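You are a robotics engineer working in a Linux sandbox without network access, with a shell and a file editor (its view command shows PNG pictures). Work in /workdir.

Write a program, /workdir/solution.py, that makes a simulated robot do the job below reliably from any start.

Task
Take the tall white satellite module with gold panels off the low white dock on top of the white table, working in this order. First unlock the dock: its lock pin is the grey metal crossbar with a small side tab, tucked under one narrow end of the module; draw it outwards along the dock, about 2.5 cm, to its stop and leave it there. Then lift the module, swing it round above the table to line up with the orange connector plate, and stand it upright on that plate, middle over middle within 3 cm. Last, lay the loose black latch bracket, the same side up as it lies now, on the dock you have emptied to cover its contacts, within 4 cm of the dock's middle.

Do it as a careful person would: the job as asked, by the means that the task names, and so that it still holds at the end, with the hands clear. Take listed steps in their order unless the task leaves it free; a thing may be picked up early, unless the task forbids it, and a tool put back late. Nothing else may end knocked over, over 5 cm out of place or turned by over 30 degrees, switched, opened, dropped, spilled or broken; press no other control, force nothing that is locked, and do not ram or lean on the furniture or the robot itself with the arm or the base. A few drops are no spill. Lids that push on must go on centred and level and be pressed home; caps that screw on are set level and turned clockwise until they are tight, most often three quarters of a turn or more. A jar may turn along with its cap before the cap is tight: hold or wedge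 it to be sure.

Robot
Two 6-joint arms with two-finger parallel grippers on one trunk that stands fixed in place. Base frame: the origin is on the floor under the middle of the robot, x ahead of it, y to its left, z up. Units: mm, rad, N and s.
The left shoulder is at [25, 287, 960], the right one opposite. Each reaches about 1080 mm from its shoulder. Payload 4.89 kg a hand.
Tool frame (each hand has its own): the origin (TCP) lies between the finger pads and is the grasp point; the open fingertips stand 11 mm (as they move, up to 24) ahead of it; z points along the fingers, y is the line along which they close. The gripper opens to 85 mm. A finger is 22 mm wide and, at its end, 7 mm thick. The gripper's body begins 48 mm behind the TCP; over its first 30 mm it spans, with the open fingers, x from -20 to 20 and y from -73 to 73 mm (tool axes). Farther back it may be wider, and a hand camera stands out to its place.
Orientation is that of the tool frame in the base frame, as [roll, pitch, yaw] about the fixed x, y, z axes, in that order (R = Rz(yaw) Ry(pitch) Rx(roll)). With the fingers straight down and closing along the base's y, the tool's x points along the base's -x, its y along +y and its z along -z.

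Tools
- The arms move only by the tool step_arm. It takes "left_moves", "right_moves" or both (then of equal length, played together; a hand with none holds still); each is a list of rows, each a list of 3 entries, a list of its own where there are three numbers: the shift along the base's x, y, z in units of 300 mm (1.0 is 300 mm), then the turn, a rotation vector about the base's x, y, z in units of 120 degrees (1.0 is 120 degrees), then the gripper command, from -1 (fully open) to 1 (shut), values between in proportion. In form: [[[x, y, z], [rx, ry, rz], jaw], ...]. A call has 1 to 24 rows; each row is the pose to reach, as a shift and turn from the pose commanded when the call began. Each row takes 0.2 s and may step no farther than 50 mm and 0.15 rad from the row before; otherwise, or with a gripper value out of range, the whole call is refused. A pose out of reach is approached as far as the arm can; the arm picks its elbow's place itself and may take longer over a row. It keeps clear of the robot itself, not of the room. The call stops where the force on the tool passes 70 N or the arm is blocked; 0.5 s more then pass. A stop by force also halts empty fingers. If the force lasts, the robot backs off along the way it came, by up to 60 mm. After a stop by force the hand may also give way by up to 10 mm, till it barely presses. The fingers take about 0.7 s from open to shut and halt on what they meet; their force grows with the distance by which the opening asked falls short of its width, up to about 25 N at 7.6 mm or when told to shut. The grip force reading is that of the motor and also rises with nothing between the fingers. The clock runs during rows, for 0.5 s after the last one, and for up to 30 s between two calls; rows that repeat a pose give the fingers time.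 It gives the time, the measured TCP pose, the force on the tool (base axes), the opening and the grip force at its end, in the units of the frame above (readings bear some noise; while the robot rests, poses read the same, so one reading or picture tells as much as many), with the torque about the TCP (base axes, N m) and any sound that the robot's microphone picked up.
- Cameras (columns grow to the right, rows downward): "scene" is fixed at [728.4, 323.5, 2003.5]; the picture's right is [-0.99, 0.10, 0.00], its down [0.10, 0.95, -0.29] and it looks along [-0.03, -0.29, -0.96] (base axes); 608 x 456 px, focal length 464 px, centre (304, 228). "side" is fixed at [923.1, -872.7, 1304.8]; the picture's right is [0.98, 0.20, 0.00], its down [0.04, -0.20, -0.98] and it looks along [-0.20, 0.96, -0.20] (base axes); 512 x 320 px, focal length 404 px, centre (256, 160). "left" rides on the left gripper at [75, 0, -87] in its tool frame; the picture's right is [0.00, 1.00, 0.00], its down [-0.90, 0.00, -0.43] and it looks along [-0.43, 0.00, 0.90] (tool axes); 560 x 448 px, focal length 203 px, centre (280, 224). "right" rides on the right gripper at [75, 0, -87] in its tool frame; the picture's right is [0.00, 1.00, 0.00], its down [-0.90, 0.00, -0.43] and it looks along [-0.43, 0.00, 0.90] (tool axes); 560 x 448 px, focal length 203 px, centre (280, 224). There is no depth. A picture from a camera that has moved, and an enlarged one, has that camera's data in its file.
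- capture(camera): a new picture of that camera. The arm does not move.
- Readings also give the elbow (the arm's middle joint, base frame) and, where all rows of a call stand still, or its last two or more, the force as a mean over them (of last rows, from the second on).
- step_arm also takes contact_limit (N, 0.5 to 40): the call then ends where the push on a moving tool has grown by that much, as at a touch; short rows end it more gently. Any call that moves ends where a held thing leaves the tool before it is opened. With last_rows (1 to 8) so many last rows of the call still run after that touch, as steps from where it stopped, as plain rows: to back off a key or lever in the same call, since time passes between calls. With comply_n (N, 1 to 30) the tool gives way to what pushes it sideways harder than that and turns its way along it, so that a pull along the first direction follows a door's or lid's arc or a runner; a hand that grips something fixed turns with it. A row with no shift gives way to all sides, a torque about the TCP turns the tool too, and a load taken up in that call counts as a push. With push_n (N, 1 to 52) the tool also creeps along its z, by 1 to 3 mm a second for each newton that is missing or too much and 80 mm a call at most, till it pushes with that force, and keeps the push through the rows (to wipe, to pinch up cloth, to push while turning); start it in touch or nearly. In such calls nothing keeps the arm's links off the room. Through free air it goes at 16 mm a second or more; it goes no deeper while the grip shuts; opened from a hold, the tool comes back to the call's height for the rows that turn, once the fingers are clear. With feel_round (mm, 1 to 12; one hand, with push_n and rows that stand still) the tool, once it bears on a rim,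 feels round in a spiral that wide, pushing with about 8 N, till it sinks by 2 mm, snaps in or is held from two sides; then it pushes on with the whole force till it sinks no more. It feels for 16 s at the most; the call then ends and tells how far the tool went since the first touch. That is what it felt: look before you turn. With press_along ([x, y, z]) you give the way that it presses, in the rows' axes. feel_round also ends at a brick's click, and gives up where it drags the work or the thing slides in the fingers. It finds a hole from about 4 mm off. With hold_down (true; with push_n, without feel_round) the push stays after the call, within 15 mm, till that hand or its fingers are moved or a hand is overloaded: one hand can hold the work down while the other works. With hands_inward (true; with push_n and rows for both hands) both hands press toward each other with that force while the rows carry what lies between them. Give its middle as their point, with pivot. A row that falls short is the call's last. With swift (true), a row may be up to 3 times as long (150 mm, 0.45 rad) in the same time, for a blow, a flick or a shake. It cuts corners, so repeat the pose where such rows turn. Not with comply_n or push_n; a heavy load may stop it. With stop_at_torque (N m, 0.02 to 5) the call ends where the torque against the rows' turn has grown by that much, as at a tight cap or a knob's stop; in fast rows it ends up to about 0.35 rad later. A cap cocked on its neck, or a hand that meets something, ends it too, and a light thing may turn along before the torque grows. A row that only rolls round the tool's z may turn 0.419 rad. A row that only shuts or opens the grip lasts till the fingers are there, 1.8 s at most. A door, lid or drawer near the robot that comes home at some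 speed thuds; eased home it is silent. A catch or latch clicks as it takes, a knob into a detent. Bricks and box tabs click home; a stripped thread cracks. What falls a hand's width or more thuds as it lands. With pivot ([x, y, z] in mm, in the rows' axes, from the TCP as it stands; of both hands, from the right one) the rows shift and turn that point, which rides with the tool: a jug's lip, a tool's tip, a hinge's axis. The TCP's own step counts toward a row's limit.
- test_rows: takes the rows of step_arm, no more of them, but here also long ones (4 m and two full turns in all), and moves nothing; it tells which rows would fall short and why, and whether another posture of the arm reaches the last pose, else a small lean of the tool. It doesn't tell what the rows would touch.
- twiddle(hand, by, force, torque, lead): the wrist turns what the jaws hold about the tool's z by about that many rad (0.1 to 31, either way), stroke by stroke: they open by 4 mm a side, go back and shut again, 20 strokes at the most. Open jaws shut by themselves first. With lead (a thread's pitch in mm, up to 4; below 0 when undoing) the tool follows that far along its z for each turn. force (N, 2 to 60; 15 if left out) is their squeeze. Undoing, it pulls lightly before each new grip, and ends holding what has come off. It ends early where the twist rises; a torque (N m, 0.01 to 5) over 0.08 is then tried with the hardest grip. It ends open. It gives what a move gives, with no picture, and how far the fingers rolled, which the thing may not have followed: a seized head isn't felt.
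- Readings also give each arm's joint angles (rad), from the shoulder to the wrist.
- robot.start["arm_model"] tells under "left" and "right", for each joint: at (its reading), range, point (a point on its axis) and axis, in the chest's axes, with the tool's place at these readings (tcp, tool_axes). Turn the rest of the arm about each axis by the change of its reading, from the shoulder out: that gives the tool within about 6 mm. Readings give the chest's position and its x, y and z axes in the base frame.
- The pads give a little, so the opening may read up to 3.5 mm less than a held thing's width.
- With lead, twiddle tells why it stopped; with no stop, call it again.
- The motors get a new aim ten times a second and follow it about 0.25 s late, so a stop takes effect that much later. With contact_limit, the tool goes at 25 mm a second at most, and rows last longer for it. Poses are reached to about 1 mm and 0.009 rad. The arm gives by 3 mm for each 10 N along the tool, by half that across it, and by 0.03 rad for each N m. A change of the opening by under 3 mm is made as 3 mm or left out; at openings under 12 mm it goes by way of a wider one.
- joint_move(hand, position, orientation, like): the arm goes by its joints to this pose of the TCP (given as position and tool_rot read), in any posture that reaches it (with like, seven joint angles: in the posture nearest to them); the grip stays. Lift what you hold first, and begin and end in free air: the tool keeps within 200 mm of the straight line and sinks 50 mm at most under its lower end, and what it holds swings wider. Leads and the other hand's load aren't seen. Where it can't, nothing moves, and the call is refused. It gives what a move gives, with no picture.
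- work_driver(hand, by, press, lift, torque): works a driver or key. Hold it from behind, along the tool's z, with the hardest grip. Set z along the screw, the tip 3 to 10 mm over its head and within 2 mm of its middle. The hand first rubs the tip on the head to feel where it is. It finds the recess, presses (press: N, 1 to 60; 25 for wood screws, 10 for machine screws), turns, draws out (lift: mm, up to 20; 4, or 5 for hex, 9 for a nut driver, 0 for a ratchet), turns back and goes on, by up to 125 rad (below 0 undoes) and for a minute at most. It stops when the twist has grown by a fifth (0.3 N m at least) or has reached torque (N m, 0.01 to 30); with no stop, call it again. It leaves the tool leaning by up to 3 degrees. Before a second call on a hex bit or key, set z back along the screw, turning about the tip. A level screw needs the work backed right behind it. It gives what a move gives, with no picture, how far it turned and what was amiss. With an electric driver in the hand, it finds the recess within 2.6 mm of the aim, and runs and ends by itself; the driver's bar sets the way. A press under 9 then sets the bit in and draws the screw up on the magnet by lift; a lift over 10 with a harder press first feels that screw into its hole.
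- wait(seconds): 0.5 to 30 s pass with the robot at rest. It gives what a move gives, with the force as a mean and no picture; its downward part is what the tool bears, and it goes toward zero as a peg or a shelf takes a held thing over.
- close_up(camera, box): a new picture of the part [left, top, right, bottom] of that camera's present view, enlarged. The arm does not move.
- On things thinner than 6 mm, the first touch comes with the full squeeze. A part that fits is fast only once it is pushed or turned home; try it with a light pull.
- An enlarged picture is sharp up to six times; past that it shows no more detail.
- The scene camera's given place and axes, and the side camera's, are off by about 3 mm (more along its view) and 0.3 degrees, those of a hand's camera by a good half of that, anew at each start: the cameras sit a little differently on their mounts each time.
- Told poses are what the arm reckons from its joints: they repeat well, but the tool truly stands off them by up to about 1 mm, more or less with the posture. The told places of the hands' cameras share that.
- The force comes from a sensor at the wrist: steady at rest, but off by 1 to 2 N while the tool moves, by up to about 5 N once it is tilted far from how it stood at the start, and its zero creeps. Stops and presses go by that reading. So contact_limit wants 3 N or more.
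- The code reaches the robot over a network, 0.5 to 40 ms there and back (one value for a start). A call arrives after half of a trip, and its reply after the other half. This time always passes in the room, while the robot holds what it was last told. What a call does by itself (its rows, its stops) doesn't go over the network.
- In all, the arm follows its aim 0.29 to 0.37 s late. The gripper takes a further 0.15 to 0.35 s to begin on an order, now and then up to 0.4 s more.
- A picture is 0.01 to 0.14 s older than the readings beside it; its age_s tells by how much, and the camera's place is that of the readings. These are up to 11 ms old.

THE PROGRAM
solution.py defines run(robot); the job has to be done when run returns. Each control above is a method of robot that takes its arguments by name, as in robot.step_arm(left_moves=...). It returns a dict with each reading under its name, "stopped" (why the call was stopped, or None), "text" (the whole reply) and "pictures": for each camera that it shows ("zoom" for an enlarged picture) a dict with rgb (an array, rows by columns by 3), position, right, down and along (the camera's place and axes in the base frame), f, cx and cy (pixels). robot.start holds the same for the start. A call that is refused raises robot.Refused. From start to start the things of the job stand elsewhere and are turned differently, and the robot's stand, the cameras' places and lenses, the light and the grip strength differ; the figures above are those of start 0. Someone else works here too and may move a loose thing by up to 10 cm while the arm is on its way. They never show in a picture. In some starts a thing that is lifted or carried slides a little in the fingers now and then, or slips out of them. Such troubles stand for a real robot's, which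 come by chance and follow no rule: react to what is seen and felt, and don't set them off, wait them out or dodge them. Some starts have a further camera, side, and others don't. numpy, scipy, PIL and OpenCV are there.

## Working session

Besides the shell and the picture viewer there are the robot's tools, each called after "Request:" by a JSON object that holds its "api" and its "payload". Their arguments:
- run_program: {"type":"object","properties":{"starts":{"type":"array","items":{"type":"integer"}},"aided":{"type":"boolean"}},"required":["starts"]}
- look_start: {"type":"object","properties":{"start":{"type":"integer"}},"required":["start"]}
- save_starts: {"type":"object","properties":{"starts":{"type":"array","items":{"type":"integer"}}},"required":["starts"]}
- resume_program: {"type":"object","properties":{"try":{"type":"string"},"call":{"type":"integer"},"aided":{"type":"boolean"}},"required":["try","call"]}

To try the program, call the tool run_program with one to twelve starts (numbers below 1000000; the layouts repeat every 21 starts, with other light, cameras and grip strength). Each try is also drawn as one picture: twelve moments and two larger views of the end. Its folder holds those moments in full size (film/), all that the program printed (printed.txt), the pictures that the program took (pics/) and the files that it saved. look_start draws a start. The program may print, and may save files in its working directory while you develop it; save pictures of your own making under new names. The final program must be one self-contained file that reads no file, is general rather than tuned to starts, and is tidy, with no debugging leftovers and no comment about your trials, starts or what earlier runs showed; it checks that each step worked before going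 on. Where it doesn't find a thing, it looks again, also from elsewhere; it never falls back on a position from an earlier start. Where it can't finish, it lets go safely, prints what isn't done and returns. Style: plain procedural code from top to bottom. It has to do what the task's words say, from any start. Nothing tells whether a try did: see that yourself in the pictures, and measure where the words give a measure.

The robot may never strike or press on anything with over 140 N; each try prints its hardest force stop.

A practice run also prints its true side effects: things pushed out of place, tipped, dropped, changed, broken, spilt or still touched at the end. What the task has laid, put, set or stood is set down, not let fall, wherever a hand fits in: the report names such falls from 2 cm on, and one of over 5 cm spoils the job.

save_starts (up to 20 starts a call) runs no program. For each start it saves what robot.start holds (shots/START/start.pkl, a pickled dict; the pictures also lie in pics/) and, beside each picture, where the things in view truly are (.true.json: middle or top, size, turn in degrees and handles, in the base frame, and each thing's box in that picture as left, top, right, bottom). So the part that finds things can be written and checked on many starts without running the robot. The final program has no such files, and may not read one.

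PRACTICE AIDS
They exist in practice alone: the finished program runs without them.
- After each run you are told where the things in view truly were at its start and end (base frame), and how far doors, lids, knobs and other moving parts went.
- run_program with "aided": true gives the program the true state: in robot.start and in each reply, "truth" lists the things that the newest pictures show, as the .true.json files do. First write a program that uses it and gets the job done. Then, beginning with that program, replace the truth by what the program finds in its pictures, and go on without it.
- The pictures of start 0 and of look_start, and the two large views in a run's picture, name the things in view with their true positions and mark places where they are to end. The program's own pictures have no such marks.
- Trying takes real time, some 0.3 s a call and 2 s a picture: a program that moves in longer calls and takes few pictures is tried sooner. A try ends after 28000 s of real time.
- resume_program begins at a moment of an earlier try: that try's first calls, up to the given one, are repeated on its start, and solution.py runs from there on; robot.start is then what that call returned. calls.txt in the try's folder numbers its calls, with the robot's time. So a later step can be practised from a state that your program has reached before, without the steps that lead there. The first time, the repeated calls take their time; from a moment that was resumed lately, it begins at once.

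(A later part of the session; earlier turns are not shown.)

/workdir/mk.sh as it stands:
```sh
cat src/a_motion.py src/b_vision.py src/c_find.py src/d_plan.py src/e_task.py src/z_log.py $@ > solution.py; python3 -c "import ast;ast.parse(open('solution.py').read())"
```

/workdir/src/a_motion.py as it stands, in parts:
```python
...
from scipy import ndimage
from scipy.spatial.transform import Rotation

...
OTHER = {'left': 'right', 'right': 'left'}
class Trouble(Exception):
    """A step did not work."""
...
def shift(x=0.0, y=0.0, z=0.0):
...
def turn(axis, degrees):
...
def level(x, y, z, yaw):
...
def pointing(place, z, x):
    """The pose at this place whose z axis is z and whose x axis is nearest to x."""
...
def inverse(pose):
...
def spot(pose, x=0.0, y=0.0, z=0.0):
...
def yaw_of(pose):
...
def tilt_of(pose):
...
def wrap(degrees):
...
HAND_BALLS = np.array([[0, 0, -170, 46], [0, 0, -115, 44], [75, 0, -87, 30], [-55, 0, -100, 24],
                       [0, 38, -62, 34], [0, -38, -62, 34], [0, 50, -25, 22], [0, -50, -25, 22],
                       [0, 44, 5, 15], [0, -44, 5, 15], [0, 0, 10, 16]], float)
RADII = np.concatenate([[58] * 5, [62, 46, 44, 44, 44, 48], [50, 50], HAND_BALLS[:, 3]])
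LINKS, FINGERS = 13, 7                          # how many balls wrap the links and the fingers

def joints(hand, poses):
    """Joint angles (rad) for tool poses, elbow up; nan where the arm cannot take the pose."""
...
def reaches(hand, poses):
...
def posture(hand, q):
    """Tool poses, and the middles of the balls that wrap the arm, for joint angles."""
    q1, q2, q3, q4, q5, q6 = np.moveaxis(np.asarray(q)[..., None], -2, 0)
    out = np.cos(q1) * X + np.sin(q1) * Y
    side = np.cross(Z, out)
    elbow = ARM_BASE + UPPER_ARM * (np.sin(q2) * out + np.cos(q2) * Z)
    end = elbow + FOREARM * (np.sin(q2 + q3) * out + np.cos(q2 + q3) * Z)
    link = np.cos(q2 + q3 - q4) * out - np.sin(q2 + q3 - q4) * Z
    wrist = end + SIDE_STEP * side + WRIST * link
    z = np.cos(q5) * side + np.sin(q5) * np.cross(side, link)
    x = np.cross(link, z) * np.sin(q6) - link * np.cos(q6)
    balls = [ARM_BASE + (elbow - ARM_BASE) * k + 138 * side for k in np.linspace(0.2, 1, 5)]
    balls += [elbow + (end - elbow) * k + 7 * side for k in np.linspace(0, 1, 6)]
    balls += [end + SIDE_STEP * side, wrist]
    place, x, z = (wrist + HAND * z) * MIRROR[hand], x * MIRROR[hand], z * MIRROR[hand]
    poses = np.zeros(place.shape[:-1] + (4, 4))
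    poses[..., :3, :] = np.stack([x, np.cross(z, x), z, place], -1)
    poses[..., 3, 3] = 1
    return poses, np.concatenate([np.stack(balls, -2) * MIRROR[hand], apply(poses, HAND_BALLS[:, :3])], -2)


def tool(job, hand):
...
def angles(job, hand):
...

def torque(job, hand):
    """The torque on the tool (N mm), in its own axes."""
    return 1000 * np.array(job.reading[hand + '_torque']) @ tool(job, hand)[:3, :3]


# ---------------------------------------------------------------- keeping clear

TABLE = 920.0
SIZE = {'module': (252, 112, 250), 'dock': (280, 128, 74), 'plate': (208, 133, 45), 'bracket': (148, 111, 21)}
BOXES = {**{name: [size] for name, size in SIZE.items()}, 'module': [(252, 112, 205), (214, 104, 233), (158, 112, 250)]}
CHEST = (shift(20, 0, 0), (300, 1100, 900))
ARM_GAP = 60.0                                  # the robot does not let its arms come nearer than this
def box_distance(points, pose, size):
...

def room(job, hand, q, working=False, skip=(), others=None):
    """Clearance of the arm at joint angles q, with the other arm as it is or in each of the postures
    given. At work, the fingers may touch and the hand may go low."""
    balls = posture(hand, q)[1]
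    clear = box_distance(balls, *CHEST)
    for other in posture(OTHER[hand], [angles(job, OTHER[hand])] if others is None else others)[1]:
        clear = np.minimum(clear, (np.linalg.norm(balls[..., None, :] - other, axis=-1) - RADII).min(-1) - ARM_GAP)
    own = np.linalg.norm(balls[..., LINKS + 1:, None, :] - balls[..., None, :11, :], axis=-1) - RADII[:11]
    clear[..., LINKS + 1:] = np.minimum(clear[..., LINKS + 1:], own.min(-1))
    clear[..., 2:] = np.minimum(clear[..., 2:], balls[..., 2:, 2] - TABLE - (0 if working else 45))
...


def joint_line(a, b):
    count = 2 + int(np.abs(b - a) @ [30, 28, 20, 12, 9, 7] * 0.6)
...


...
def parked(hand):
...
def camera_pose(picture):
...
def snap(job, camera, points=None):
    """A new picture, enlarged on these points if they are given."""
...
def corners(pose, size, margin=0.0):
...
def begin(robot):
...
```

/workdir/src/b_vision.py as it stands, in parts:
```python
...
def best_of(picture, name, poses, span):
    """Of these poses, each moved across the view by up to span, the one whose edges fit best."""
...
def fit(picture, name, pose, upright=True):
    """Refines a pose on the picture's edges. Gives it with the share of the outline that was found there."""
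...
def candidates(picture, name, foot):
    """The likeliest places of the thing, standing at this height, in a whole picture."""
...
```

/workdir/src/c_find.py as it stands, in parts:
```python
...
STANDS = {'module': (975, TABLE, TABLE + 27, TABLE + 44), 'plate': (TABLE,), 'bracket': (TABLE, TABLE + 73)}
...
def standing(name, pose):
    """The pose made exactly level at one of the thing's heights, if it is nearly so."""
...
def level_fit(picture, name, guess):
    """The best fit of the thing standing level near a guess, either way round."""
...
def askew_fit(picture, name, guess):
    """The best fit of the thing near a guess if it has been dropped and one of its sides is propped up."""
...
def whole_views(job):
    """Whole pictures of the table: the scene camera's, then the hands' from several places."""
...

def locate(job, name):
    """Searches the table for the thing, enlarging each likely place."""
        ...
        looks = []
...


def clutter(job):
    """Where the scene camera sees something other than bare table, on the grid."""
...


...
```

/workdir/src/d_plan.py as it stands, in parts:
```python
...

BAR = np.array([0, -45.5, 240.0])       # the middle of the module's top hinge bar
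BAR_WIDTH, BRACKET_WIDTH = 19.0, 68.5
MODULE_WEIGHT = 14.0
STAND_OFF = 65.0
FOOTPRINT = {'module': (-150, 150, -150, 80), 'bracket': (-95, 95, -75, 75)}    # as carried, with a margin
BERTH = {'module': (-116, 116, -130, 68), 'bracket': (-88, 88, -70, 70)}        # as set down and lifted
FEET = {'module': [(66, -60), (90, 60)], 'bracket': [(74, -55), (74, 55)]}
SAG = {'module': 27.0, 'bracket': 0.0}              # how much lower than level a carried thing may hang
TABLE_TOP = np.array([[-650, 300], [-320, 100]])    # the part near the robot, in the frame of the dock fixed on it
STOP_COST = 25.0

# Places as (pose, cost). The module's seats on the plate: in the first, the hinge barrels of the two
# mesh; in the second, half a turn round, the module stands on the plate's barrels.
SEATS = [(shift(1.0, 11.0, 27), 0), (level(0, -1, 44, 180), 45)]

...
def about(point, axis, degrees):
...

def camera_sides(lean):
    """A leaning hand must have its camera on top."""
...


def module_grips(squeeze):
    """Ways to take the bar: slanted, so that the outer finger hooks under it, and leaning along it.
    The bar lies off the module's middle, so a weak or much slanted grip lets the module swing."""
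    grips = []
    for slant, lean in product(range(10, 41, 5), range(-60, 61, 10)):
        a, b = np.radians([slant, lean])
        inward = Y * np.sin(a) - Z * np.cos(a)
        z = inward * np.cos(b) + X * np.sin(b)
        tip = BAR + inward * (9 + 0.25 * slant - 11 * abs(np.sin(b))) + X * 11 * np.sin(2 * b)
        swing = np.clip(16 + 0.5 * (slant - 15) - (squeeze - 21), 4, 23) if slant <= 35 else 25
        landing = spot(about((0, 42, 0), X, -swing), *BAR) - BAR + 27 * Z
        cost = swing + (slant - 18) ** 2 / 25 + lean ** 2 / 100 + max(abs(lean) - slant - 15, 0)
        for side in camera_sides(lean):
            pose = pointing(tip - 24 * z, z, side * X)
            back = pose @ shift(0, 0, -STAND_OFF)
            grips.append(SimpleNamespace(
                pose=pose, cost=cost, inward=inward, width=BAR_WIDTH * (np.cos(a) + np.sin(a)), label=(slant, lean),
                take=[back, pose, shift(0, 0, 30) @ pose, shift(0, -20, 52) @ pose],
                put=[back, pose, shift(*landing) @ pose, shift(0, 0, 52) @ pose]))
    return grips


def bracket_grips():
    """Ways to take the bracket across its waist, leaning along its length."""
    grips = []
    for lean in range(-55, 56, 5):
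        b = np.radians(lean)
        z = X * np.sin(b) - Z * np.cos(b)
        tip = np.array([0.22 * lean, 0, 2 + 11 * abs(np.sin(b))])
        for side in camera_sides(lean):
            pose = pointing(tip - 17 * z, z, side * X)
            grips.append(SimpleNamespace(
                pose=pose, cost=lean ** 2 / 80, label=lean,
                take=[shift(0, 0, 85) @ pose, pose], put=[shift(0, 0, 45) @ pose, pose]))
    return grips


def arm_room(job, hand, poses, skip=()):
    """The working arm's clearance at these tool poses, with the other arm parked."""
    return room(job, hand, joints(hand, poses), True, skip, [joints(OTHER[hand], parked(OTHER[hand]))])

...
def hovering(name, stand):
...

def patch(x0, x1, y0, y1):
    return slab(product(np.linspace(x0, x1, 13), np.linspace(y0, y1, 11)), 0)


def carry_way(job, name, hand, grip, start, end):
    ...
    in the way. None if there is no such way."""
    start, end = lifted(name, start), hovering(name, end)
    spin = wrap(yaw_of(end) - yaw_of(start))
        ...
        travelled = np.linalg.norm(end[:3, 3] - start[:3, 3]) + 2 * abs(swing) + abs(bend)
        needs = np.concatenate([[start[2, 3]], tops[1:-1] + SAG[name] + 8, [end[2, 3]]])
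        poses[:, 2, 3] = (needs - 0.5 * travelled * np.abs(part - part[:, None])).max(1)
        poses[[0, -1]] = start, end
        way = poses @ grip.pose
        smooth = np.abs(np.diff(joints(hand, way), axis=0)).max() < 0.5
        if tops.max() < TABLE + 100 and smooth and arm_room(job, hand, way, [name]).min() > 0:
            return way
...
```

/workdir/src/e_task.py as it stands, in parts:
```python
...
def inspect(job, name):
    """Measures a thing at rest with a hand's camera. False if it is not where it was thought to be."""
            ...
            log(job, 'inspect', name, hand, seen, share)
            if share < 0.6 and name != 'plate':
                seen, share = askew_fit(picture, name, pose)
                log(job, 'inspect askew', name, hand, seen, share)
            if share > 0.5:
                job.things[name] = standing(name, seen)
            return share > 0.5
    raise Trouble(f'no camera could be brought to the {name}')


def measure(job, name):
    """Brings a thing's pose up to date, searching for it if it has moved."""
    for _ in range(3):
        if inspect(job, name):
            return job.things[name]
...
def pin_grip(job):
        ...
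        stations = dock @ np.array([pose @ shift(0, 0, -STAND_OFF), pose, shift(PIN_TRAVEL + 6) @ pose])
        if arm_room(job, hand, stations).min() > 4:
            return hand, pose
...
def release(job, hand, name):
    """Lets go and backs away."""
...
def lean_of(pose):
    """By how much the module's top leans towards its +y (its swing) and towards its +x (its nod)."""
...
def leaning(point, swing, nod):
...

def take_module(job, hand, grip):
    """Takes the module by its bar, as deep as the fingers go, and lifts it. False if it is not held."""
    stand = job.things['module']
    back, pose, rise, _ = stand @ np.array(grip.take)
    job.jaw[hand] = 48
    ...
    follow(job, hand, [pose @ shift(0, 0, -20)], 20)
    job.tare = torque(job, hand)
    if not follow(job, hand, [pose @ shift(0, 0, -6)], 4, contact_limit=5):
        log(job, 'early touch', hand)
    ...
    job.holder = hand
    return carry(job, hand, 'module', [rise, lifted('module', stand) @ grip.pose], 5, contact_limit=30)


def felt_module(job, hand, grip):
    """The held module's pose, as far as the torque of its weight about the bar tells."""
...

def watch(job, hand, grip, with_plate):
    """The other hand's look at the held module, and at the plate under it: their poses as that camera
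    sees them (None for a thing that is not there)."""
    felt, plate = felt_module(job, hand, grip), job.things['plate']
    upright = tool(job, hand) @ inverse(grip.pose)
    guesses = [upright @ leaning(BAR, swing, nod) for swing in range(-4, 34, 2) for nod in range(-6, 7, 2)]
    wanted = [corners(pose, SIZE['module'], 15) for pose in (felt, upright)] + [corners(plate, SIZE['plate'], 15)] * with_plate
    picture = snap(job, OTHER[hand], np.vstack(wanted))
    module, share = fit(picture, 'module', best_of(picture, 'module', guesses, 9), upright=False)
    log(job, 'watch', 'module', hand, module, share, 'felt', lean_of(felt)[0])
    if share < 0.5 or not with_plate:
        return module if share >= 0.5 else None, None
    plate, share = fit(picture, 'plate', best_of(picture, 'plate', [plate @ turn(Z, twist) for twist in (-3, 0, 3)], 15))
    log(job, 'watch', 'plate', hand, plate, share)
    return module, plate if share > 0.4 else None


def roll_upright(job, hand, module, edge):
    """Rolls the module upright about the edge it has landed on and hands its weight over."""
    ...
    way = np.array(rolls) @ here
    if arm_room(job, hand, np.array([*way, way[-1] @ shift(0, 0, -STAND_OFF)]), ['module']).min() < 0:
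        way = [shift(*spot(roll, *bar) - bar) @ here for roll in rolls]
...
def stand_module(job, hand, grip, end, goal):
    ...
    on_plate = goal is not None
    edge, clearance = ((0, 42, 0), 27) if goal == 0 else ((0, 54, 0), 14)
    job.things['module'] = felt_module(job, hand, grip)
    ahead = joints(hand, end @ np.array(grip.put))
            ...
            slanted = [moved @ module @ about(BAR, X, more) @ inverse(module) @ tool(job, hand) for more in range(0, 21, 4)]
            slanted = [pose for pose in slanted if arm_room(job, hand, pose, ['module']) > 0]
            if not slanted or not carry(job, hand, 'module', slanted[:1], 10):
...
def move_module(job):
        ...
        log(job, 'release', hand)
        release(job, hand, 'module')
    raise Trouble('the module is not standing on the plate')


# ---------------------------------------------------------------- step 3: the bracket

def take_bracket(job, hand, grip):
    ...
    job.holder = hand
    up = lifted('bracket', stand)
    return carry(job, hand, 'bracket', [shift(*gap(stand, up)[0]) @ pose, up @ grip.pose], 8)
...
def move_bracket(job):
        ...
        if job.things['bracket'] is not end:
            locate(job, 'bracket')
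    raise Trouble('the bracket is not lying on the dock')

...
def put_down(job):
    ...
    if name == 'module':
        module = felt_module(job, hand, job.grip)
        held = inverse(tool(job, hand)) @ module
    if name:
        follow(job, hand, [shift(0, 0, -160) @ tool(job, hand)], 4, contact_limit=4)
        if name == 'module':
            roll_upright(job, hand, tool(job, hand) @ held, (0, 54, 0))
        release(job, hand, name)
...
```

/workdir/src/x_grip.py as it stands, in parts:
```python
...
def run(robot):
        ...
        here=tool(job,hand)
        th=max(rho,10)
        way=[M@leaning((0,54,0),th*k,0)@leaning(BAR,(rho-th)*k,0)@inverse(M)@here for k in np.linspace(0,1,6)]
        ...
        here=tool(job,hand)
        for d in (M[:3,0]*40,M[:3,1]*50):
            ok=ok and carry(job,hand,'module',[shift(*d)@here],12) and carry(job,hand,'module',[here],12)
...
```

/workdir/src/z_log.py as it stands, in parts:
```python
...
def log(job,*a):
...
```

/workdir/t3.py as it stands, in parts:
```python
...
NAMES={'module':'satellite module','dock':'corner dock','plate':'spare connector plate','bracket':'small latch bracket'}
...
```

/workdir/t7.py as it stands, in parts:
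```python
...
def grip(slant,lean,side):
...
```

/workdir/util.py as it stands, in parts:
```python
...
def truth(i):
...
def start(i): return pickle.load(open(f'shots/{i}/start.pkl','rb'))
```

```bash
cd /workdir && grep -v -e locate -e 'tab ' -e pull -e rolled -e pressed runs/036_start190/log.txt | cut -c1-170 | sed 's/stopped in row/row/' | tail -n +8 | head -70
```

```text
69s touch left -12.70 | F[0, 0, -12] op 26.4 N 20.7 row 10 (left hand): the force
69s watch module left [804.5 386.1 934.3 yaw -107.2 sw 14.4 nod -0.5] 0.98 felt 17.22
89s inspect module left [799.0 387.4 921.6 yaw -106.5 sw 0.4 nod -0.2] 1.00
89s === TEST (20, 0, 10)
109s deep left 1.50 | F[0, 0, 0] op 30.1 N 0.6 row 12 (left hand): the force
111s    shut left [-1.3  0.6  0.4] sw 0.00 nod -0.20 low 0.70 0.98 | F[2, -2, 4] op 23.6 N 20.8 
116s    lifted left [-1.6 -0.1  0. ] sw 10.90 nod -0.20 low 14.00 0.98 | F[0, 1, -14] op 23.6 N 21.1 
124s    shaken left [-1.4  0.3 -0.2] sw 11.50 nod -0.10 low 13.40 0.95 | F[0, 0, -14] op 23.6 N 20.8 
126s    jerked left [-1.7 -0.  -0.5] sw 12.00 nod -0.20 low 13.60 0.95 | F[0, 0, -13] op 23.6 N 20.9 
150s inspect module left [799.4 386.1 921.8 yaw -106.5 sw 0.2 nod -0.2] 1.00
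150s === TEST (10, 0, 0)
167s deep left 0.30 | F[0, -1, 0] op 28.5 N 0.1 row 11 (left hand): the force
169s    shut left [-0.7  0.6 -0.2] sw 0.10 nod -0.10 low 0.60 0.94 | F[2, -2, 2] op 20.8 N 21.2 
173s    lifted left [ -1.2   0.2 -14.5] sw 12.40 nod 0.60 low 1.60 0.94 | F[0, 1, -10] op 19.5 N 21.8 
176s    !! left 11.90 row 4 (left hand): the held thing left the tool; the commanded pose is now the measured one [-0.15  0.49  0.85  1.5   1.49  1.15] | F[0, 
176s LOST left | F[0, -1, 0] op 0.0 N 14.9 row 4 (left hand): the held t
191s inspect module left [808.1 366.6 933.9 yaw -106.5 sw -0.0 nod -0.0] 0.00
191s inspect askew module left [791.6 399.2 934.2 yaw 87.3 sw 8.4 nod -2.0] 0.39
203s inspect module left [780.9 354.9 921.4 yaw -106.3 sw -0.0 nod -0.2] 1.00
203s === TEST (5, 0, 0)
222s deep left -0.20 | F[0, -1, 1] op 26.7 N 0.3 row 10 (left hand): the force
223s    shut left [-1.9  0.1 -0.5] sw 0.10 nod -0.10 low 0.50 0.96 | F[2, -1, 3] op 19.2 N 20.7 
228s    lifted left [-2.1 -0.2 -3.4] sw 10.50 nod -0.90 low 14.00 0.98 | F[0, 0, -14] op 21.7 N 20.7 
235s    shaken left [-2.  -0.1 -3.6] sw 10.80 nod -0.90 low 13.70 0.97 | F[0, 0, -14] op 21.7 N 20.8 
237s    !! left 2.50 row 6 (left hand): the held thing left the tool; the commanded pose is now the measured one [-0.11  0.53  0.75  1.35  1.54  1.18] | F[0, 0
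237s LOST left | F[0, 0, 0] op 0.0 N 16.5 row 6 (left hand): the held t
251s inspect module left [768.2 340.5 921.4 yaw -112.4 sw 0.2 nod -0.3] 1.00
251s === TEST (0, 0, 0)
269s deep left -0.60 | F[0, 0, 1] op 25.1 N 0.3 row 10 (left hand): the force
270s    shut left [-1.  -0.3 -0.1] sw 0.00 nod -0.10 low 0.80 0.98 | F[3, -2, 1] op 18.0 N 20.5 
274s    lifted left [-1.7 -0.3 -2.5] sw 12.40 nod -0.20 low 13.00 0.98 | F[0, 0, -14] op 20.8 N 20.6 
280s    !! left 25.00  [-0.06  0.66  0.51  1.17  1.57  1.11] | F[0, 0, -13] op 20.5 N 20.8 
```

```bash
cd /workdir && python3 - <<'EOF'
import re
s=open('src/x_grip.py').read()
s=re.sub(r"TESTS=.*","TESTS=[(20,0,6),(15,0,6),(25,0,9),(30,0,12),(35,0,14),(20,-40,10),(20,40,10),(30,-40,13),(45,0,18),(30,0,5),(35,0,7),(30,0,0),(35,-10,0)]",s,1)
s=s.replace("M[:3,1]*50","M[:3,1]*-50").replace("th=max(rho,10)","th=rho if rho>5 and slant<35 or rho>10 else 16")
open('src/x_grip.py','w').write(s)
EOF
sh mk.sh src/x_grip.py
```

```text
<stdin>:3: DeprecationWarning: 'count' is passed as positional argument
```

Request:
{"api": "run_program", "payload": {"starts": [190]}}

```text
start 190: the program ran to its end; ended at 844 s after 420 calls; force stops 0; side effects: none; picture: runs/037_start190/film.png
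truly, at the start (base frame, mm): corner dock lock pin middle [859.0, 36.0, 985.0], slid to 26.0 (shut 0.0, open 26.0); satellite module middle [892.0, 94.0, 1100.0], turned -107.0 degrees; spare connector plate middle [812.0, 670.0, 942.0], turned -78.0 degrees; small latch bracket middle [699.0, 144.0, 930.0], turned -107.0 degrees; corner dock middle [892.0, 94.0, 956.0], turned -107.0 degrees
truly, at the end (base frame, mm): corner dock lock pin middle [852.0, 12.0, 985.0], slid to 0.0 (shut 0.0, open 26.0); satellite module middle [793.0, 387.0, 1045.0], turned -106.0 degrees; spare connector plate middle [812.0, 670.0, 942.0], turned -78.0 degrees; small latch bracket middle [699.0, 144.0, 930.0], turned -107.0 degrees; corner dock middle [892.0, 94.0, 956.0], turned -107.0 degrees; corner dock contact block middle [892.0, 94.0, 984.0], slid to -0.0 (shut 0.0, open 3.0)
truly, parts that move: corner dock lock pin slides from 0 (shut) to 26 (open) mm: 26 at the start, -0 to 26 on the way, 0 at the end; corner dock contact block slides from 0 (shut) to 3 (open) mm: -0 at the start, -0 to -0 on the way, -0 at the end
```

```bash
cd /workdir && grep -e TEST -e lifted -e jerked -e LOST -e deep -e skip -e ' shut' runs/037_start190/log.txt | sed 's/stopped in row.*//; s/ left / /; s/^[0-9]*s //; s/| F\[[^]]*\]//; s/ low.*op/ op/' | grep -v '^ *shut' | tail -n +3
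```

```text
=== TEST (20, 0, 6)
deep 2.00  op 30.7 N 0.5 
   lifted [-0.9  0.5 -1.3] sw 15.00 nod -0.10 op 25.1 N 21.0 
   jerked [-0.8  0.1 -1.4] sw 15.10 nod 0.10 op 25.1 N 20.8 
=== TEST (15, 0, 6)
deep 0.90  op 30.1 N 0.1 
   lifted [-1.1  0.4 -1.6] sw 12.00 nod -0.20 op 23.6 N 20.8 
   jerked [-1.   0.2 -1.5] sw 11.90 nod -0.10 op 23.6 N 20.4 
=== TEST (25, 0, 9)
deep 2.90  op 31.6 N 0.3 
   lifted [-0.3  0.2 -0.3] sw 15.10 nod -0.00 op 25.1 N 21.1 
   jerked [-0.1 -0.  -0.4] sw 15.30 nod -0.10 op 25.1 N 20.9 
=== TEST (30, 0, 12)
deep 4.60  op 32.5 N 0.5 
   lifted [0.7 0.9 0.6] sw 9.90 nod 0.00 op 24.8 N 20.8 
   jerked [0.7 0.9 0.4] sw 10.30 nod -0.00 op 24.8 N 21.0 
=== TEST (35, 0, 14)
deep 4.60  op 33.2 N 0.8 
   lifted [ 1.2  1.9 -1.2] sw 9.20 nod 0.00 op 25.1 N 20.7 
   jerked [ 1.2  2.4 -1.7] sw 10.50 nod -0.10 op 25.7 N 20.7 
=== TEST (20, -40, 10)
deep 1.50  op 30.4 N 0.2 
   lifted [-1.8 -0.6  0.2] sw 9.70 nod 0.40 op 23.6 N 21.1 
   jerked [-2.   0.1 -0.4] sw 11.40 nod 0.80 op 23.9 N 20.3 
=== TEST (20, 40, 10)
deep 1.30  op 30.7 N 0.1 
   lifted [ 1.8 -0.8 -2.5] sw 10.90 nod -1.00 op 23.6 N 20.9 
   jerked [ 1.5 -0.4 -2.6] sw 11.60 nod -1.50 op 23.9 N 20.4 
=== TEST (30, -40, 13)
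deep 4.10  op 32.9 N 0.7 
   lifted [-1.7  0.7 -1.4] sw 15.50 nod 5.00 op 25.7 N 21.1 
   jerked [-1.4  0.6 -1.3] sw 15.80 nod 4.80 op 25.7 N 20.7 
=== TEST (45, 0, 18)
deep -4.50  op 32.9 N 0.1 
   lifted [-0.1  5.5 -6.4] sw 16.60 nod -0.40 op 26.4 N 20.6 
   jerked [-0.4  6.  -6.4] sw 16.90 nod -0.70 op 26.4 N 20.6 
=== TEST (30, 0, 5)
deep 4.20  op 32.9 N 0.7 
   lifted [ 1.7  2.6 -2.5] sw 10.20 nod 0.00 op 26.0 N 20.5 
   jerked [ 1.2  3.4 -4. ] sw 14.00 nod 0.00 op 26.4 N 20.9 
=== TEST (35, 0, 7)
deep 4.50  op 31.9 N 0.8 
   lifted [-0.1  3.8 -5.5] sw 15.80 nod -0.20 op 26.4 N 20.7 
   jerked [ 0.   3.5 -5.8] sw 16.60 nod -0.10 op 26.4 N 20.6 
=== TEST (30, 0, 0)
deep 4.00  op 32.5 N 0.2 
   lifted [-0.4  3.5 -6.8] sw 20.30 nod -0.30 op 26.7 N 20.7 
   jerked [-0.4  3.5 -6.9] sw 20.40 nod -0.30 op 26.7 N 20.7 
=== TEST (35, -10, 0)
deep 4.40  op 32.5 N 0.0 
   lifted [ -1.1   9.1 -10.8] sw 29.00 nod 2.30 op 23.6 N 19.8 
   jerked [ -1.8  12.4 -13.9] sw 32.80 nod -2.00 op 21.7 N 21.2 
```

```bash
cd /workdir && cp -r src src_v1 && python3 - <<'EOF'
import re
def sub(path,old,new,count=1):
    s=open(path).read()
    assert old in s,(path,old)
    open(path,'w').write(s.replace(old,new) if count==0 else s.replace(old,new,count))
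A='src/a_motion.py';D='src/d_plan.py'
sub(A,"""RADII = np.concatenate([[58] * 5, [62, 46, 44, 44, 44, 48], [50, 50], HAND_BALLS[:, 3]])
LINKS, FINGERS = 13, 7                          # how many balls wrap the links and the fingers""",
"""RADII = np.concatenate([[58] * 7, [62, 50, 46, 44, 44, 44, 44, 44, 44, 48], [50, 50], HAND_BALLS[:, 3]])
LINKS, FINGERS = 19, 7                          # how many balls wrap the links and the fingers""")
sub(A,"np.linspace(0.2, 1, 5)]","np.linspace(0.2, 1, 7)]")
sub(A,"7 * side for k in np.linspace(0, 1, 6)]","7 * side for k in np.linspace(0, 1, 10)]")
s=open(A).read()
a=s.index("def room(");b=s.index("def joint_line")
s=s[:a]+'''def room(job, hand, q, touching=(), skip=(), others=None):
    """Clearance of the arm at joint angles q, with the other arm as it is or in each of the postures
    given. The fingers may meet the things that they are touching, and the hand may then go low."""
    balls = posture(hand, q)[1]
    clear = box_distance(balls, *CHEST)
    for other in posture(OTHER[hand], [angles(job, OTHER[hand])] if others is None else others)[1]:
        clear = np.minimum(clear, (cdist(balls.reshape(-1, 3), other) - RADII).min(-1).reshape(clear.shape) - ARM_GAP)
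    own = np.linalg.norm(balls[..., LINKS + 1:, None, :] - balls[..., None, :LINKS - 2:2, :], axis=-1) - RADII[:LINKS - 2:2]
    clear[..., LINKS + 1:] = np.minimum(clear[..., LINKS + 1:], own.min(-1))
    arm = slice(3, -FINGERS if touching else None)
    clear[..., arm] = np.minimum(clear[..., arm], balls[..., arm, 2] - TABLE - (0 if touching else 45))
    for name, pose in job.things.items():
        part = slice(-FINGERS if name in touching else None)
        for size in BOXES[name] * (name not in skip):
            clear[..., part] = np.minimum(clear[..., part], box_distance(balls[..., part, :], pose, size))
    return np.nan_to_num((clear - RADII).min(-1), nan=-1e3)


'''+s[b:]
s=s.replace("from scipy.spatial.transform","from scipy.spatial.distance import cdist\nfrom scipy.spatial.transform")
a=s.index("def torque(");b=s.index("# ---------------------------------------------------------------- keeping clear")
s=s[:a]+s[b:]
open(A,'w').write(s)

s=open(D).read()
a=s.index("BAR = ");b=s.index("# Places as")
s=s[:a]+'''BAR = np.array([0, -45.5, 240.0])       # the middle of the module's top hinge bar
EDGE = (0, 54, 0)                       # the edge of its foot that is farthest from under the bar
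BAR_WIDTH, BRACKET_WIDTH = 19.0, 68.5
STAND_OFF = 65.0
FOOTPRINT = {'module': (-145, 145, -95, 80), 'bracket': (-95, 95, -75, 75)}     # as carried, with a margin
BERTH = {'module': (-116, 116, -85, 72), 'bracket': (-88, 88, -70, 70)}         # as set down and lifted
FEET = {'module': [(66, -70), (90, 60)], 'bracket': [(74, -55), (74, 55)]}
HEADROOM = {'module': 20.0, 'bracket': 10.0}        # kept under a carried thing
HOVER = {'module': 38.0, 'bracket': 14.0}           # how high over its place a carry ends
TABLE_TOP = np.array([[-650, 300], [-320, 100]])    # the part near the robot, in the frame of the dock fixed on it
STOP_COST = 25.0

'''+s[b:]
s=s.replace("(level(0, -1, 44, 180), 45)]","(level(0, -1, 44, 180), 30)]")
a=s.index("def module_grips");b=s.index("def patch(")
s=s[:a]+'''def module_grips(squeeze):
    """Ways to take the bar: slanted, so that the outer finger hooks under it, and leaning along it.
    The bar lies off the module's middle, so the hand first tips the module about its far edge, the more the
    weaker its squeeze, till the weight no longer twists it in the fingers. Short of reach, the foot slides."""
    tilt = np.clip(12 - 0.6 * (squeeze - 21), 2, 12)
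    grips = []
    for slant, lean, slide in product(range(20, 41, 5), range(-60, 61, 10), np.array([0, 2, 4, 6]) * tilt):
        a, b = np.radians([slant, lean])
        inward = Y * np.sin(a) - Z * np.cos(a)
        z = inward * np.cos(b) + X * np.sin(b)
        tip = BAR + inward * (9 + 0.25 * slant - 11 * abs(np.sin(b))) + X * 11 * np.sin(2 * b)
        cost = (slant - 22) ** 2 / 15 + lean ** 2 / 100 + max(abs(lean) - 40, 0) + slide / 2
        for side in camera_sides(lean):
            pose = pointing(tip - 24 * z, z, side * X)
            back, carried, lift = pose @ shift(0, 0, -STAND_OFF), leaning(EDGE, tilt) @ pose, shift(0, -slide, HOVER['module'])
            tipping = [shift(0, -slide * k, 2 * k) @ leaning(EDGE, tilt * k) @ pose for k in (0.5, 1)]
            grips.append(SimpleNamespace(
                pose=pose, carried=carried, lift=lift, cost=cost, inward=inward, width=BAR_WIDTH * (np.cos(a) + np.sin(a)),
                label=(slant, lean, int(slide)),
                take=[back, pose, *tipping, lift @ carried], put=[back, pose, carried, shift(0, 0, HOVER['module']) @ carried]))
    return grips


def bracket_grips():
    """Ways to take the bracket across its waist, leaning along its length."""
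    grips = []
    for lean in range(-55, 56, 5):
        b = np.radians(lean)
        z = X * np.sin(b) - Z * np.cos(b)
        tip = np.array([0.22 * lean, 0, 2 + 11 * abs(np.sin(b))])
        for side in camera_sides(lean):
            pose = pointing(tip - 17 * z, z, side * X)
            grips.append(SimpleNamespace(
                pose=pose, carried=pose, lift=shift(0, 0, 30), cost=lean ** 2 / 80, label=lean,
                take=[shift(0, 0, 85) @ pose, shift(0, 0, 40) @ pose, pose], put=[shift(0, 0, 45) @ pose, pose]))
    return grips


def arm_room(job, hand, poses, touching, skip=()):
    """The working arm's clearance at these tool poses, with the other arm parked."""
    return room(job, hand, joints(hand, poses), touching, skip, [joints(OTHER[hand], parked(OTHER[hand]))])


def touched(job, name, stand):
    """What the fingers come near when they take or put the thing there."""
    on_dock = box_distance(stand[None, :3, 3], job.things['dock'], SIZE['dock'])[0] < 15
    return [name, 'dock'] if on_dock else [name]


def tightness(job, name, hand, grips, stand, stage):
    """For each grip, a cost for how tight it is to take or put the thing there; inf if the arm cannot."""
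    scene = SimpleNamespace(things=dict(job.things, **{name: stand}))
    poses = stand @ np.array([getattr(grip, stage) for grip in grips])
    clear = np.full(len(grips), -1.0)
    within = reaches(hand, poses).all(1)
    clear[within] = arm_room(scene, hand, poses[within], touched(job, name, stand), ['bracket']).min(1)
    return np.where(clear > 0, 3 * np.maximum(10 - clear, 0), np.inf)


def lifted(grip, stand):
    """Where a thing is taken when it is lifted from its stand, even if it lay askew."""
    return level(*stand[:3, 3] + 2.5 * tilt_of(stand) * Z, yaw_of(stand)) @ grip.lift


'''+s[b:]
s=s.replace('''def camera_sides''','''def leaning(point, swing, nod=0.0):
    return about(point, Y, nod) @ about(point, X, -swing)


def camera_sides''')
s=s.replace("start, end = lifted(name, start), hovering(name, end)","start, end = lifted(grip, start), end @ shift(0, 0, HOVER[name])")
s=s.replace("tops[1:-1] + SAG[name] + 8","tops[1:-1] + HEADROOM[name]").replace("way = poses @ grip.pose","way = poses @ grip.carried")
s=s.replace("arm_room(job, hand, way, [name]).min() > 0","arm_room(job, hand, way, [name, 'dock'], [name]).min() > 0")
open(D,'w').write(s)
EOF
sh mk.sh; cat vz.py | head -20; time OMP_NUM_THREADS=1 python3 t3.py 21 40
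```

```text
from solution import *
import solution as S
from PIL import Image
import util,pickle,glob
def draw(p,name,pose,shapes=None,span=2):
    im=p['rgb'].copy()
    pts,n,seen,found=edges(p,name,pose,span); px=project(p,apply(pose,pts))
    miss=np.abs(dot(px-seen,n))
    for a,f,m in zip(px,found,miss):
        cv2.circle(im,tuple(int(v) for v in np.round(a*8)),10,(0,255,0) if f and m<max(1,.8*scale(p,pose)) else (255,255,0) if f else (255,0,255),-1,cv2.LINE_AA,3)
    return im
def views():
    out=[]
    for d in sorted(glob.glob('runs/*/views.pkl')):
        th,vs=pickle.load(open(d,'rb'))
        for i,(n,p) in enumerate(vs):
            if n!='all': out.append((d.split('/')[1]+':'+str(i),n,p,th[n]))
    return out
N 21.0multiprocessing.pool.RemoteTraceback: 
"""
Traceback (most recent call last):
  File "/workdir/t3.py", line 22, in one
    t=time.time(); line,ok=sim(mkjob(*a)); return f"{a[0]} {' | '.join(line)} {time.time()-t:.0f}s"
                               ~~~~~^^^^
  File "/workdir/t3.py", line 8, in mkjob
    job.grips={'module':module_grips(N),'bracket':bracket_grips()}
                        ~~~~~~~~~~~~^^^
  File "/workdir/solution.py", line 687, in module_grips
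    back, carried, lift = pose @ shift(0, 0, -STAND_OFF), leaning(EDGE, tilt) @ pose, shift(0, -slide, HOVER['module'])
                                                          ~~~~~~~^^^^^^^^^^^^
TypeError: leaning() missing 1 required positional argument: 'nod'
"""

The above exception was the direct cause of the following exception:

Traceback (most recent call last):
  File "/workdir/t3.py", line 27, in <module>
    for l in Pool().map(one,[(i,N) for i in range(21)]): print(l)
             ~~~~~~~~~~^^^^^^^^^^^^^^^^^^^^^^^^^^^^^^^^
TypeError: leaning() missing 1 required positional argument: 'nod'

real	0m1.252s
user	0m0.862s
sys	0m0.183s
```

```bash
cd /workdir && cat > ed.py <<'EOF'
def sub(path,old,new):
    s=open(path).read()
    assert old in s,(path,old)
    open(path,'w').write(s.replace(old,new))
def cut(path,a,b,new):
    s=open(path).read(); i=s.index(a); j=s.index(b,i) if b else len(s)
    open(path,'w').write(s[:i]+new+s[j:])
A,B,C,D,E=['src/'+n+'.py' for n in ('a_motion','b_vision','c_find','d_plan','e_task')]
EOF
python3 - <<'EOF'
from ed import *
cut(E,"def leaning(","def take_module","")
sub(E,"arm_room(job, hand, stations).min()","arm_room(job, hand, stations, ['dock', 'module']).min()")
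sub(E,"back, pose, rise, _ = stand @ np.array(grip.take)","back, pose, *tipping, _ = stand @ np.array(grip.take)")
sub(E,"    job.tare = torque(job, hand)\n","")
sub(E,"[rise, lifted('module', stand) @ grip.pose], 5","[*tipping, lifted(grip, stand) @ grip.carried], 5")
cut(E,"def felt_module","def roll_upright",'''def watch(job, hand, grip, with_plate):
    """The other hand's look at the held module, and at the plate under it: their poses as that camera
    sees them (None for a thing that is not there)."""
    held, plate = tool(job, hand) @ inverse(grip.pose), job.things['plate']
    guesses = [held @ leaning(BAR, swing, nod) for swing in range(-8, 23, 2) for nod in range(-6, 7, 2)]
    picture = snap(job, OTHER[hand], np.vstack([corners(held, SIZE['module'], 30)] + [corners(plate, SIZE['plate'], 15)] * with_plate))
    module, share = fit(picture, 'module', best_of(picture, 'module', guesses, 9), upright=False)
    log(job, 'watch', 'module', hand, module, share, 'slid', np.round(spot(inverse(held) @ module, *BAR) - BAR, 1), round(lean_of(inverse(held) @ module)[0], 1))
    if share < 0.5 or not with_plate:
        return module if share >= 0.5 else None, None
    plate, share = fit(picture, 'plate', best_of(picture, 'plate', [plate @ turn(Z, twist) for twist in (-3, 0, 3)], 15))
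    log(job, 'watch', 'plate', hand, plate, share)
    return module, plate if share > 0.4 else None


''')
sub(E,"way[-1] @ shift(0, 0, -STAND_OFF)]), ['module'])","way[-1] @ shift(0, 0, -STAND_OFF)]), ['module'], ['module'])")
sub(E,"arm_room(job, hand, pose, ['module']) > 0","arm_room(job, hand, pose, ['module'], ['module']) > 0")
sub(E,"job.things['module'] = felt_module(job, hand, grip)","job.things['module'] = tool(job, hand) @ inverse(grip.pose)")
sub(E,"((0, 54, 0), 14)","(EDGE, 14)")
sub(E,"up = lifted('bracket', stand)","up = lifted(grip, stand)")
sub(E,"""        module = felt_module(job, hand, job.grip)
        held = inverse(tool(job, hand)) @ module
""","        held = inverse(job.grip.pose)\n")
sub(E,"tool(job, hand) @ held, (0, 54, 0))","tool(job, hand) @ held, EDGE)")
EOF
sh mk.sh; time OMP_NUM_THREADS=1 python3 t3.py 21 40
```

```text
N 21.0
0 m:r(40, -40, 24) c84 ->(-140,-185,-0) | m:l(30, 0, 0) c4 ->goal0 | b:r35 c19 ->goal170 5s
1 m:l(40, 0, 48) c46 ->goal0 | b:l-25 c21 ->goal-160 4s
2 m:r(30, -30, 0) c44 ->(-260,-200,-0) | m:l(20, 0, 0) c0 ->goal0 | b:r10 c1 ->goal-180 6s
3 m:r(35, -50, 72) c150 ->(-125,-215,30) | m:l(40, 40, 0) c38 ->goal0 | b:r-45 c45 ->goal-20 5s
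4 m:r(30, -30, 0) c49 ->(40,-230,75) | m:l(20, 20, 0) c4 ->goal0 | b:r10 c1 ->goal-180 5s
5 m:l(25, 0, 0) c1 ->goal0 | b:l0 c0 ->goal-180 3s
6 m:r(40, -10, 0) c23 ->goal0 | b:r10 c1 ->goal-180 6s
7 m:r(30, -20, 0) c8 ->goal0 | b:r0 c0 ->goal-180 4s
8 m:l(30, 30, 0) c13 ->goal0 | b:l10 c73 ->goal10 4s
9 m:r(35, -20, 0) c15 ->goal0 | b:r0 c0 ->goal-180 4s
10 m:r(40, -40, 48) c103 ->(190,-215,-60) | m:l(30, -20, 0) c8 ->goal0 | b:l0 c52 ->(115,-185,90) | b:r40 c23 ->goal170 9s
11 m:l(30, -20, 0) c8 ->goal0 | b:l0 c0 ->goal-180 3s
12 m:r(40, 20, 72) c92 ->goal-180 | b:r0 c0 ->goal-180 5s
13 m:r(20, -20, 0) c44 ->(-335,-155,-75) | m:l(20, -30, 0) c9 ->goal0 | b:r0 c0 ->goal-180 7s
14 m:r(40, 30, 24) c73 ->goal-180 | b:r0 c0 ->goal-180 10s
15 m:r(35, -50, 72) c156 ->(-245,-200,-45) | m:l(30, -30, 0) c43 ->goal-180 | b:r0 c67 ->(115,-170,180) | b:r45 c39 ->goal160 10s
16 m:r(35, -20, 0) c46 ->(-185,-215,-60) | m:l(20, -10, 0) c1 ->goal0 | b:r0 c0 ->goal-180 6s
17 m:r(30, -20, 0) c41 ->(-245,-230,15) | m:l(25, 10, 0) c2 ->goal0 | b:r0 c0 ->goal-180 6s
18 m:l(30, 0, 0) c4 ->goal0 | b:l0 c0 ->goal-180 4s
19 m:l(40, 0, 48) c46 ->goal0 | b:l0 c47 ->(55,-185,90) | b:r35 c19 ->goal170 5s
20 m:r(30, -30, 0) c87 ->(-260,-140,-15) | m:l(35, 10, 0) c42 ->goal-180 | b:r10 c1 ->goal-180 6s
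N 40.0
0 m:r(30, -30, 0) c43 ->(-140,-170,-0) | m:l(20, 0, 0) c0 ->goal0 | b:r35 c19 ->goal170 5s
1 m:l(25, 10, 4) c4 ->goal0 | b:l-25 c21 ->goal-160 4s
2 m:r(20, -10, 0) c32 ->(-215,-170,-0) | m:l(20, 0, 0) c0 ->goal0 | b:r10 c1 ->goal-180 8s
3 m:r(35, -40, 4) c67 ->(-125,-215,30) | m:l(30, 20, 0) c8 ->goal0 | b:r-45 c45 ->goal-20 5s
4 m:r(20, -10, 0) c34 ->(55,-230,-75) | m:l(20, 0, 0) c0 ->goal0 | b:r10 c1 ->goal-180 8s
5 m:l(20, 0, 0) c0 ->goal0 | b:l0 c0 ->goal-180 5s
6 m:r(20, -10, 0) c1 ->goal0 | b:r10 c1 ->goal-180 8s
7 m:r(20, -10, 0) c1 ->goal0 | b:r0 c0 ->goal-180 4s
8 m:l(25, 10, 0) c2 ->goal0 | b:l10 c73 ->goal10 3s
9 m:r(25, 0, 0) c1 ->goal0 | b:r0 c0 ->goal-180 5s
10 m:r(25, -40, 4) c52 ->(190,-200,-0) | m:l(20, 0, 0) c0 ->goal0 | b:l0 c52 ->(115,-185,90) | b:r40 c23 ->goal170 9s
11 m:l(25, 0, 0) c1 ->goal0 | b:l0 c0 ->goal-180 3s
12 m:r(25, 0, 0) c31 ->goal-180 | b:r0 c0 ->goal-180 5s
13 m:r(20, 0, 0) c35 ->(-305,-140,-30) | m:l(20, -20, 0) c4 ->goal0 | b:r0 c0 ->goal-180 6s
14 m:r(25, 10, 0) c32 ->goal-180 | b:r0 c0 ->goal-180 4s
15 m:r(35, -40, 4) c94 ->(-230,-200,-30) | m:l(20, -20, 0) c34 ->goal-180 | b:r0 c67 ->(115,-170,180) | b:r45 c39 ->goal160 9s
16 m:r(20, -20, 0) c34 ->(-200,-215,-45) | m:l(20, 0, 0) c0 ->goal0 | b:r0 c0 ->goal-180 5s
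17 m:r(40, 0, 0) c22 ->goal0 | b:r0 c0 ->goal-180 3s
18 m:l(20, 0, 0) c0 ->goal0 | b:l0 c0 ->goal-180 3s
19 m:l(30, 0, 0) c4 ->goal0 | b:l0 c47 ->(55,-185,90) | b:r35 c19 ->goal170 4s
20 m:r(20, -10, 0) c63 ->(-215,-170,-0) | m:l(20, 0, 0) c30 ->goal-180 | b:r10 c1 ->goal-180 7s
real	2m5.004s
user	3m34.606s
sys	0m12.258s
```

```bash
cd /workdir && grep -h "askew" runs/03[1-4]*/log.txt | awk '$NF>0.47' | cut -c1-110 | sed 's/^[0-9]*s //' | sort | uniq | head -40; echo; grep -h -e "inspect bracket" -e "inspect plate" -e "inspect module" -e "watch" runs/03[1-4]*/log.txt | sed 's/ felt.*//' | awk '{k=$2" "$3; v=$NF; if(v>0.3){n[k]++; if(!(k in m)||v<m[k])m[k]=v; h[k" "int(v*10)]++}} END{for(k in h)print k,h[k]}' | sort | tr '\n' ';'; echo; grep -h "locate [mpb]" runs/03[134]*/log.txt | awk '$NF>0.45{h[$3" "$4" "int($NF*20)/20]++} END{for(k in h)print k,h[k]}' | sort | tr '\n' ';'
```

```text
inspect askew bracket right [779.8 -470.5 994.4 yaw -168.7 sw -7.8 nod 6.9] 0.79
inspect askew bracket right [810.5 -475.8 998.1 yaw -107.6 sw -7.4 nod -3.6] 0.54
inspect askew bracket right [828.2 -479.7 997.1 yaw 78.3 sw -4.1 nod -0.4] 0.82
locate askew bracket scene [712.4 -429.8 947.6 yaw -177.9 sw -7.7 nod 23.0] 0.85
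locate askew module left [527.8 251.8 982.4 yaw -134.4 sw -2.8 nod 5.5] 0.52
locate askew module left [536.0 269.8 991.6 yaw -134.1 sw -1.1 nod 10.4] 0.54
locate askew module left [543.0 272.0 995.4 yaw -133.9 sw -2.3 nod 12.2] 0.56
locate askew module right [419.8 19.2 935.6 yaw -135.3 sw 22.6 nod 2.5] 0.52
locate askew module right [421.2 7.5 934.9 yaw -135.1 sw 20.4 nod 0.5] 0.53
locate askew module right [441.1 10.5 929.9 yaw -136.2 sw 17.3 nod 4.6] 0.53
locate askew module right [471.6 -31.6 938.0 yaw -135.5 sw 13.4 nod 2.5] 0.49
locate askew module right [479.7 -68.6 941.0 yaw 46.1 sw -6.3 nod 2.5] 0.49
locate askew module right [495.2 -68.3 938.1 yaw 45.2 sw -3.1 nod -0.3] 0.48
locate askew module right [495.5 -65.8 937.5 yaw 45.0 sw -3.4 nod -0.7] 0.49
locate askew module right [502.4 -64.0 935.4 yaw 44.4 sw -2.3 nod -2.3] 0.49
locate askew module scene [866.8 -482.1 945.3 yaw 73.0 sw -1.8 nod 17.3] 0.53
locate askew module scene [868.7 -483.2 945.5 yaw 73.0 sw -1.3 nod 17.4] 0.51
locate askew module scene [872.3 -479.0 938.0 yaw 72.9 sw -0.6 nod 16.1] 0.51

inspect bracket 10 1;inspect bracket 4 1;inspect bracket 5 1;inspect bracket 6 13;inspect bracket 7 13;inspect bracket 8 19;inspect bracket 9 13;inspect module 10 55;inspect module 3 1;inspect module 4 2;inspect module 7 6;inspect module 8 5;inspect module 9 26;inspect plate 10 3;inspect plate 7 2;inspect plate 8 12;inspect plate 9 18;watch module 10 45;watch module 6 1;watch module 7 5;watch module 8 4;watch module 9 39;watch plate 5 9;watch plate 6 23;watch plate 7 13;watch plate 8 3;watch plate 9 1;
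bracket scene 0.8 2;bracket scene 0.85 5;bracket scene 0.9 15;bracket scene 0.95 2;bracket scene 1 1;module left 0.45 9;module scene 0.65 3;module scene 0.8 2;module scene 0.85 2;module scene 0.9 9;module scene 0.95 3;module scene 1 1;plate scene 0.7 1;plate scene 0.75 1;plate scene 0.8 3;plate scene 0.85 1;plate scene 0.9 3;plate scene 0.95 8;
```

```bash
cd /workdir && python3 - <<'EOF'
from ed import *
cut(C,"def locate(","def clutter(",'''def sightings(job, name):
    """Poses in which the thing is seen on the table, view by view, the likeliest first. Each likely
    place is enlarged, and the thing is tried there at each of its heights, level and then askew."""
    for picture in whole_views(job):
        eye, looks = picture['pose'][:3, 3], []
        for guess in candidates(picture, name, np.mean(STANDS[name])):
            close = snap(job, picture['camera'], corners(guess, SIZE[name], 35))
            ray = spot(guess, 0, 0, SIZE[name][2]) - eye
            looks += [(close, shift(*ray * (foot - guess[2, 3]) / ray[2]) @ guess) for foot in STANDS[name]]
        fits = [level_fit(close, name, guess) for close, guess in looks]
        fits = [(level(*pose[:2, 3], guess[2, 3], yaw_of(pose)), share) for (pose, share), (_, guess) in zip(fits, looks)]
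        if name != 'plate' and all(share < 0.75 for _, share in fits):
            fits += [(pose, share - 0.05) for pose, share in (askew_fit(close, name, guess) for close, guess in looks)]
        for pose, share in sorted(fits, key=lambda entry: -entry[1])[:2]:
            log(job, 'sighting', name, picture['camera'], pose, share)
            if share > 0.6:
                yield pose
    raise Trouble(f'the {name} was not found')


def locate(job, name):
    job.things[name] = next(sightings(job, name))


''')
sub(E,'''            if share < 0.6 and name != 'plate':
                seen, share = askew_fit(picture, name, pose)
                log(job, 'inspect askew', name, hand, seen, share)
            if share > 0.5:
                job.things[name] = standing(name, seen)
            return share > 0.5
''','''            if share < 0.6 and name != 'plate':
                askew, better = askew_fit(picture, name, pose)
                log(job, 'inspect askew', name, hand, askew, better)
                if better > 0.65:
                    seen, share = askew, better
            if share > 0.5:
                job.things[name] = standing(name, seen)
            return share > 0.5
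''')
cut(E,"    for _ in range(3):\n        if inspect","\n\n# ---",'''    search = sightings(job, name)
    while not inspect(job, name):
        job.things[name] = next(search)
    return job.things[name]
''')
sub(E,"""        release(job, hand, 'module')
    raise""","""        release(job, hand, 'module')
        if job.things['module'] is not end:
            grip.cost += 10
            locate(job, 'module')
    raise""")
sub(E,"""            locate(job, 'bracket')
""","""            grip.cost += 10
            locate(job, 'bracket')
""")
EOF
sh mk.sh
cat > t9.py <<'EOF'
from t3 import *
def one(i):
    s=util.start(i); T=util.truth(i); out=[]
    job=begin(SimpleNamespace(start=s)); p=s['pictures']['scene']; p=dict(p,pose=camera_pose(p))
    for k in ('module','plate','bracket'):
        t=T[NAMES[k]]; c=candidates(p,k,np.mean(STANDS[k])); eye=p['pose'][:3,3]; e=[]
        for g in c:
            ray=spot(g,0,0,SIZE[k][2])-eye; g=shift(*ray*(t['foot_top_z'][0]-g[2,3])/ray[2])@g
            e.append((round(np.hypot(*(g[:2,3]-t['centre'][:2]))),round(wrap(2*(yaw_of(g)-t['yaw']))/2)))
        out.append(min(e) if e else (999,0))
    return i,out
if __name__=='__main__':
    from multiprocessing import Pool
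    for i,o in Pool().map(one,[*range(21),*range(100,120)]):
        if any(a>12 or abs(b)>6 for a,b in o): print(i,o)
EOF
OMP_NUM_THREADS=1 python3 t9.py
```

```text
115 [(11, 2), (11, -1), (13, 4)]
```

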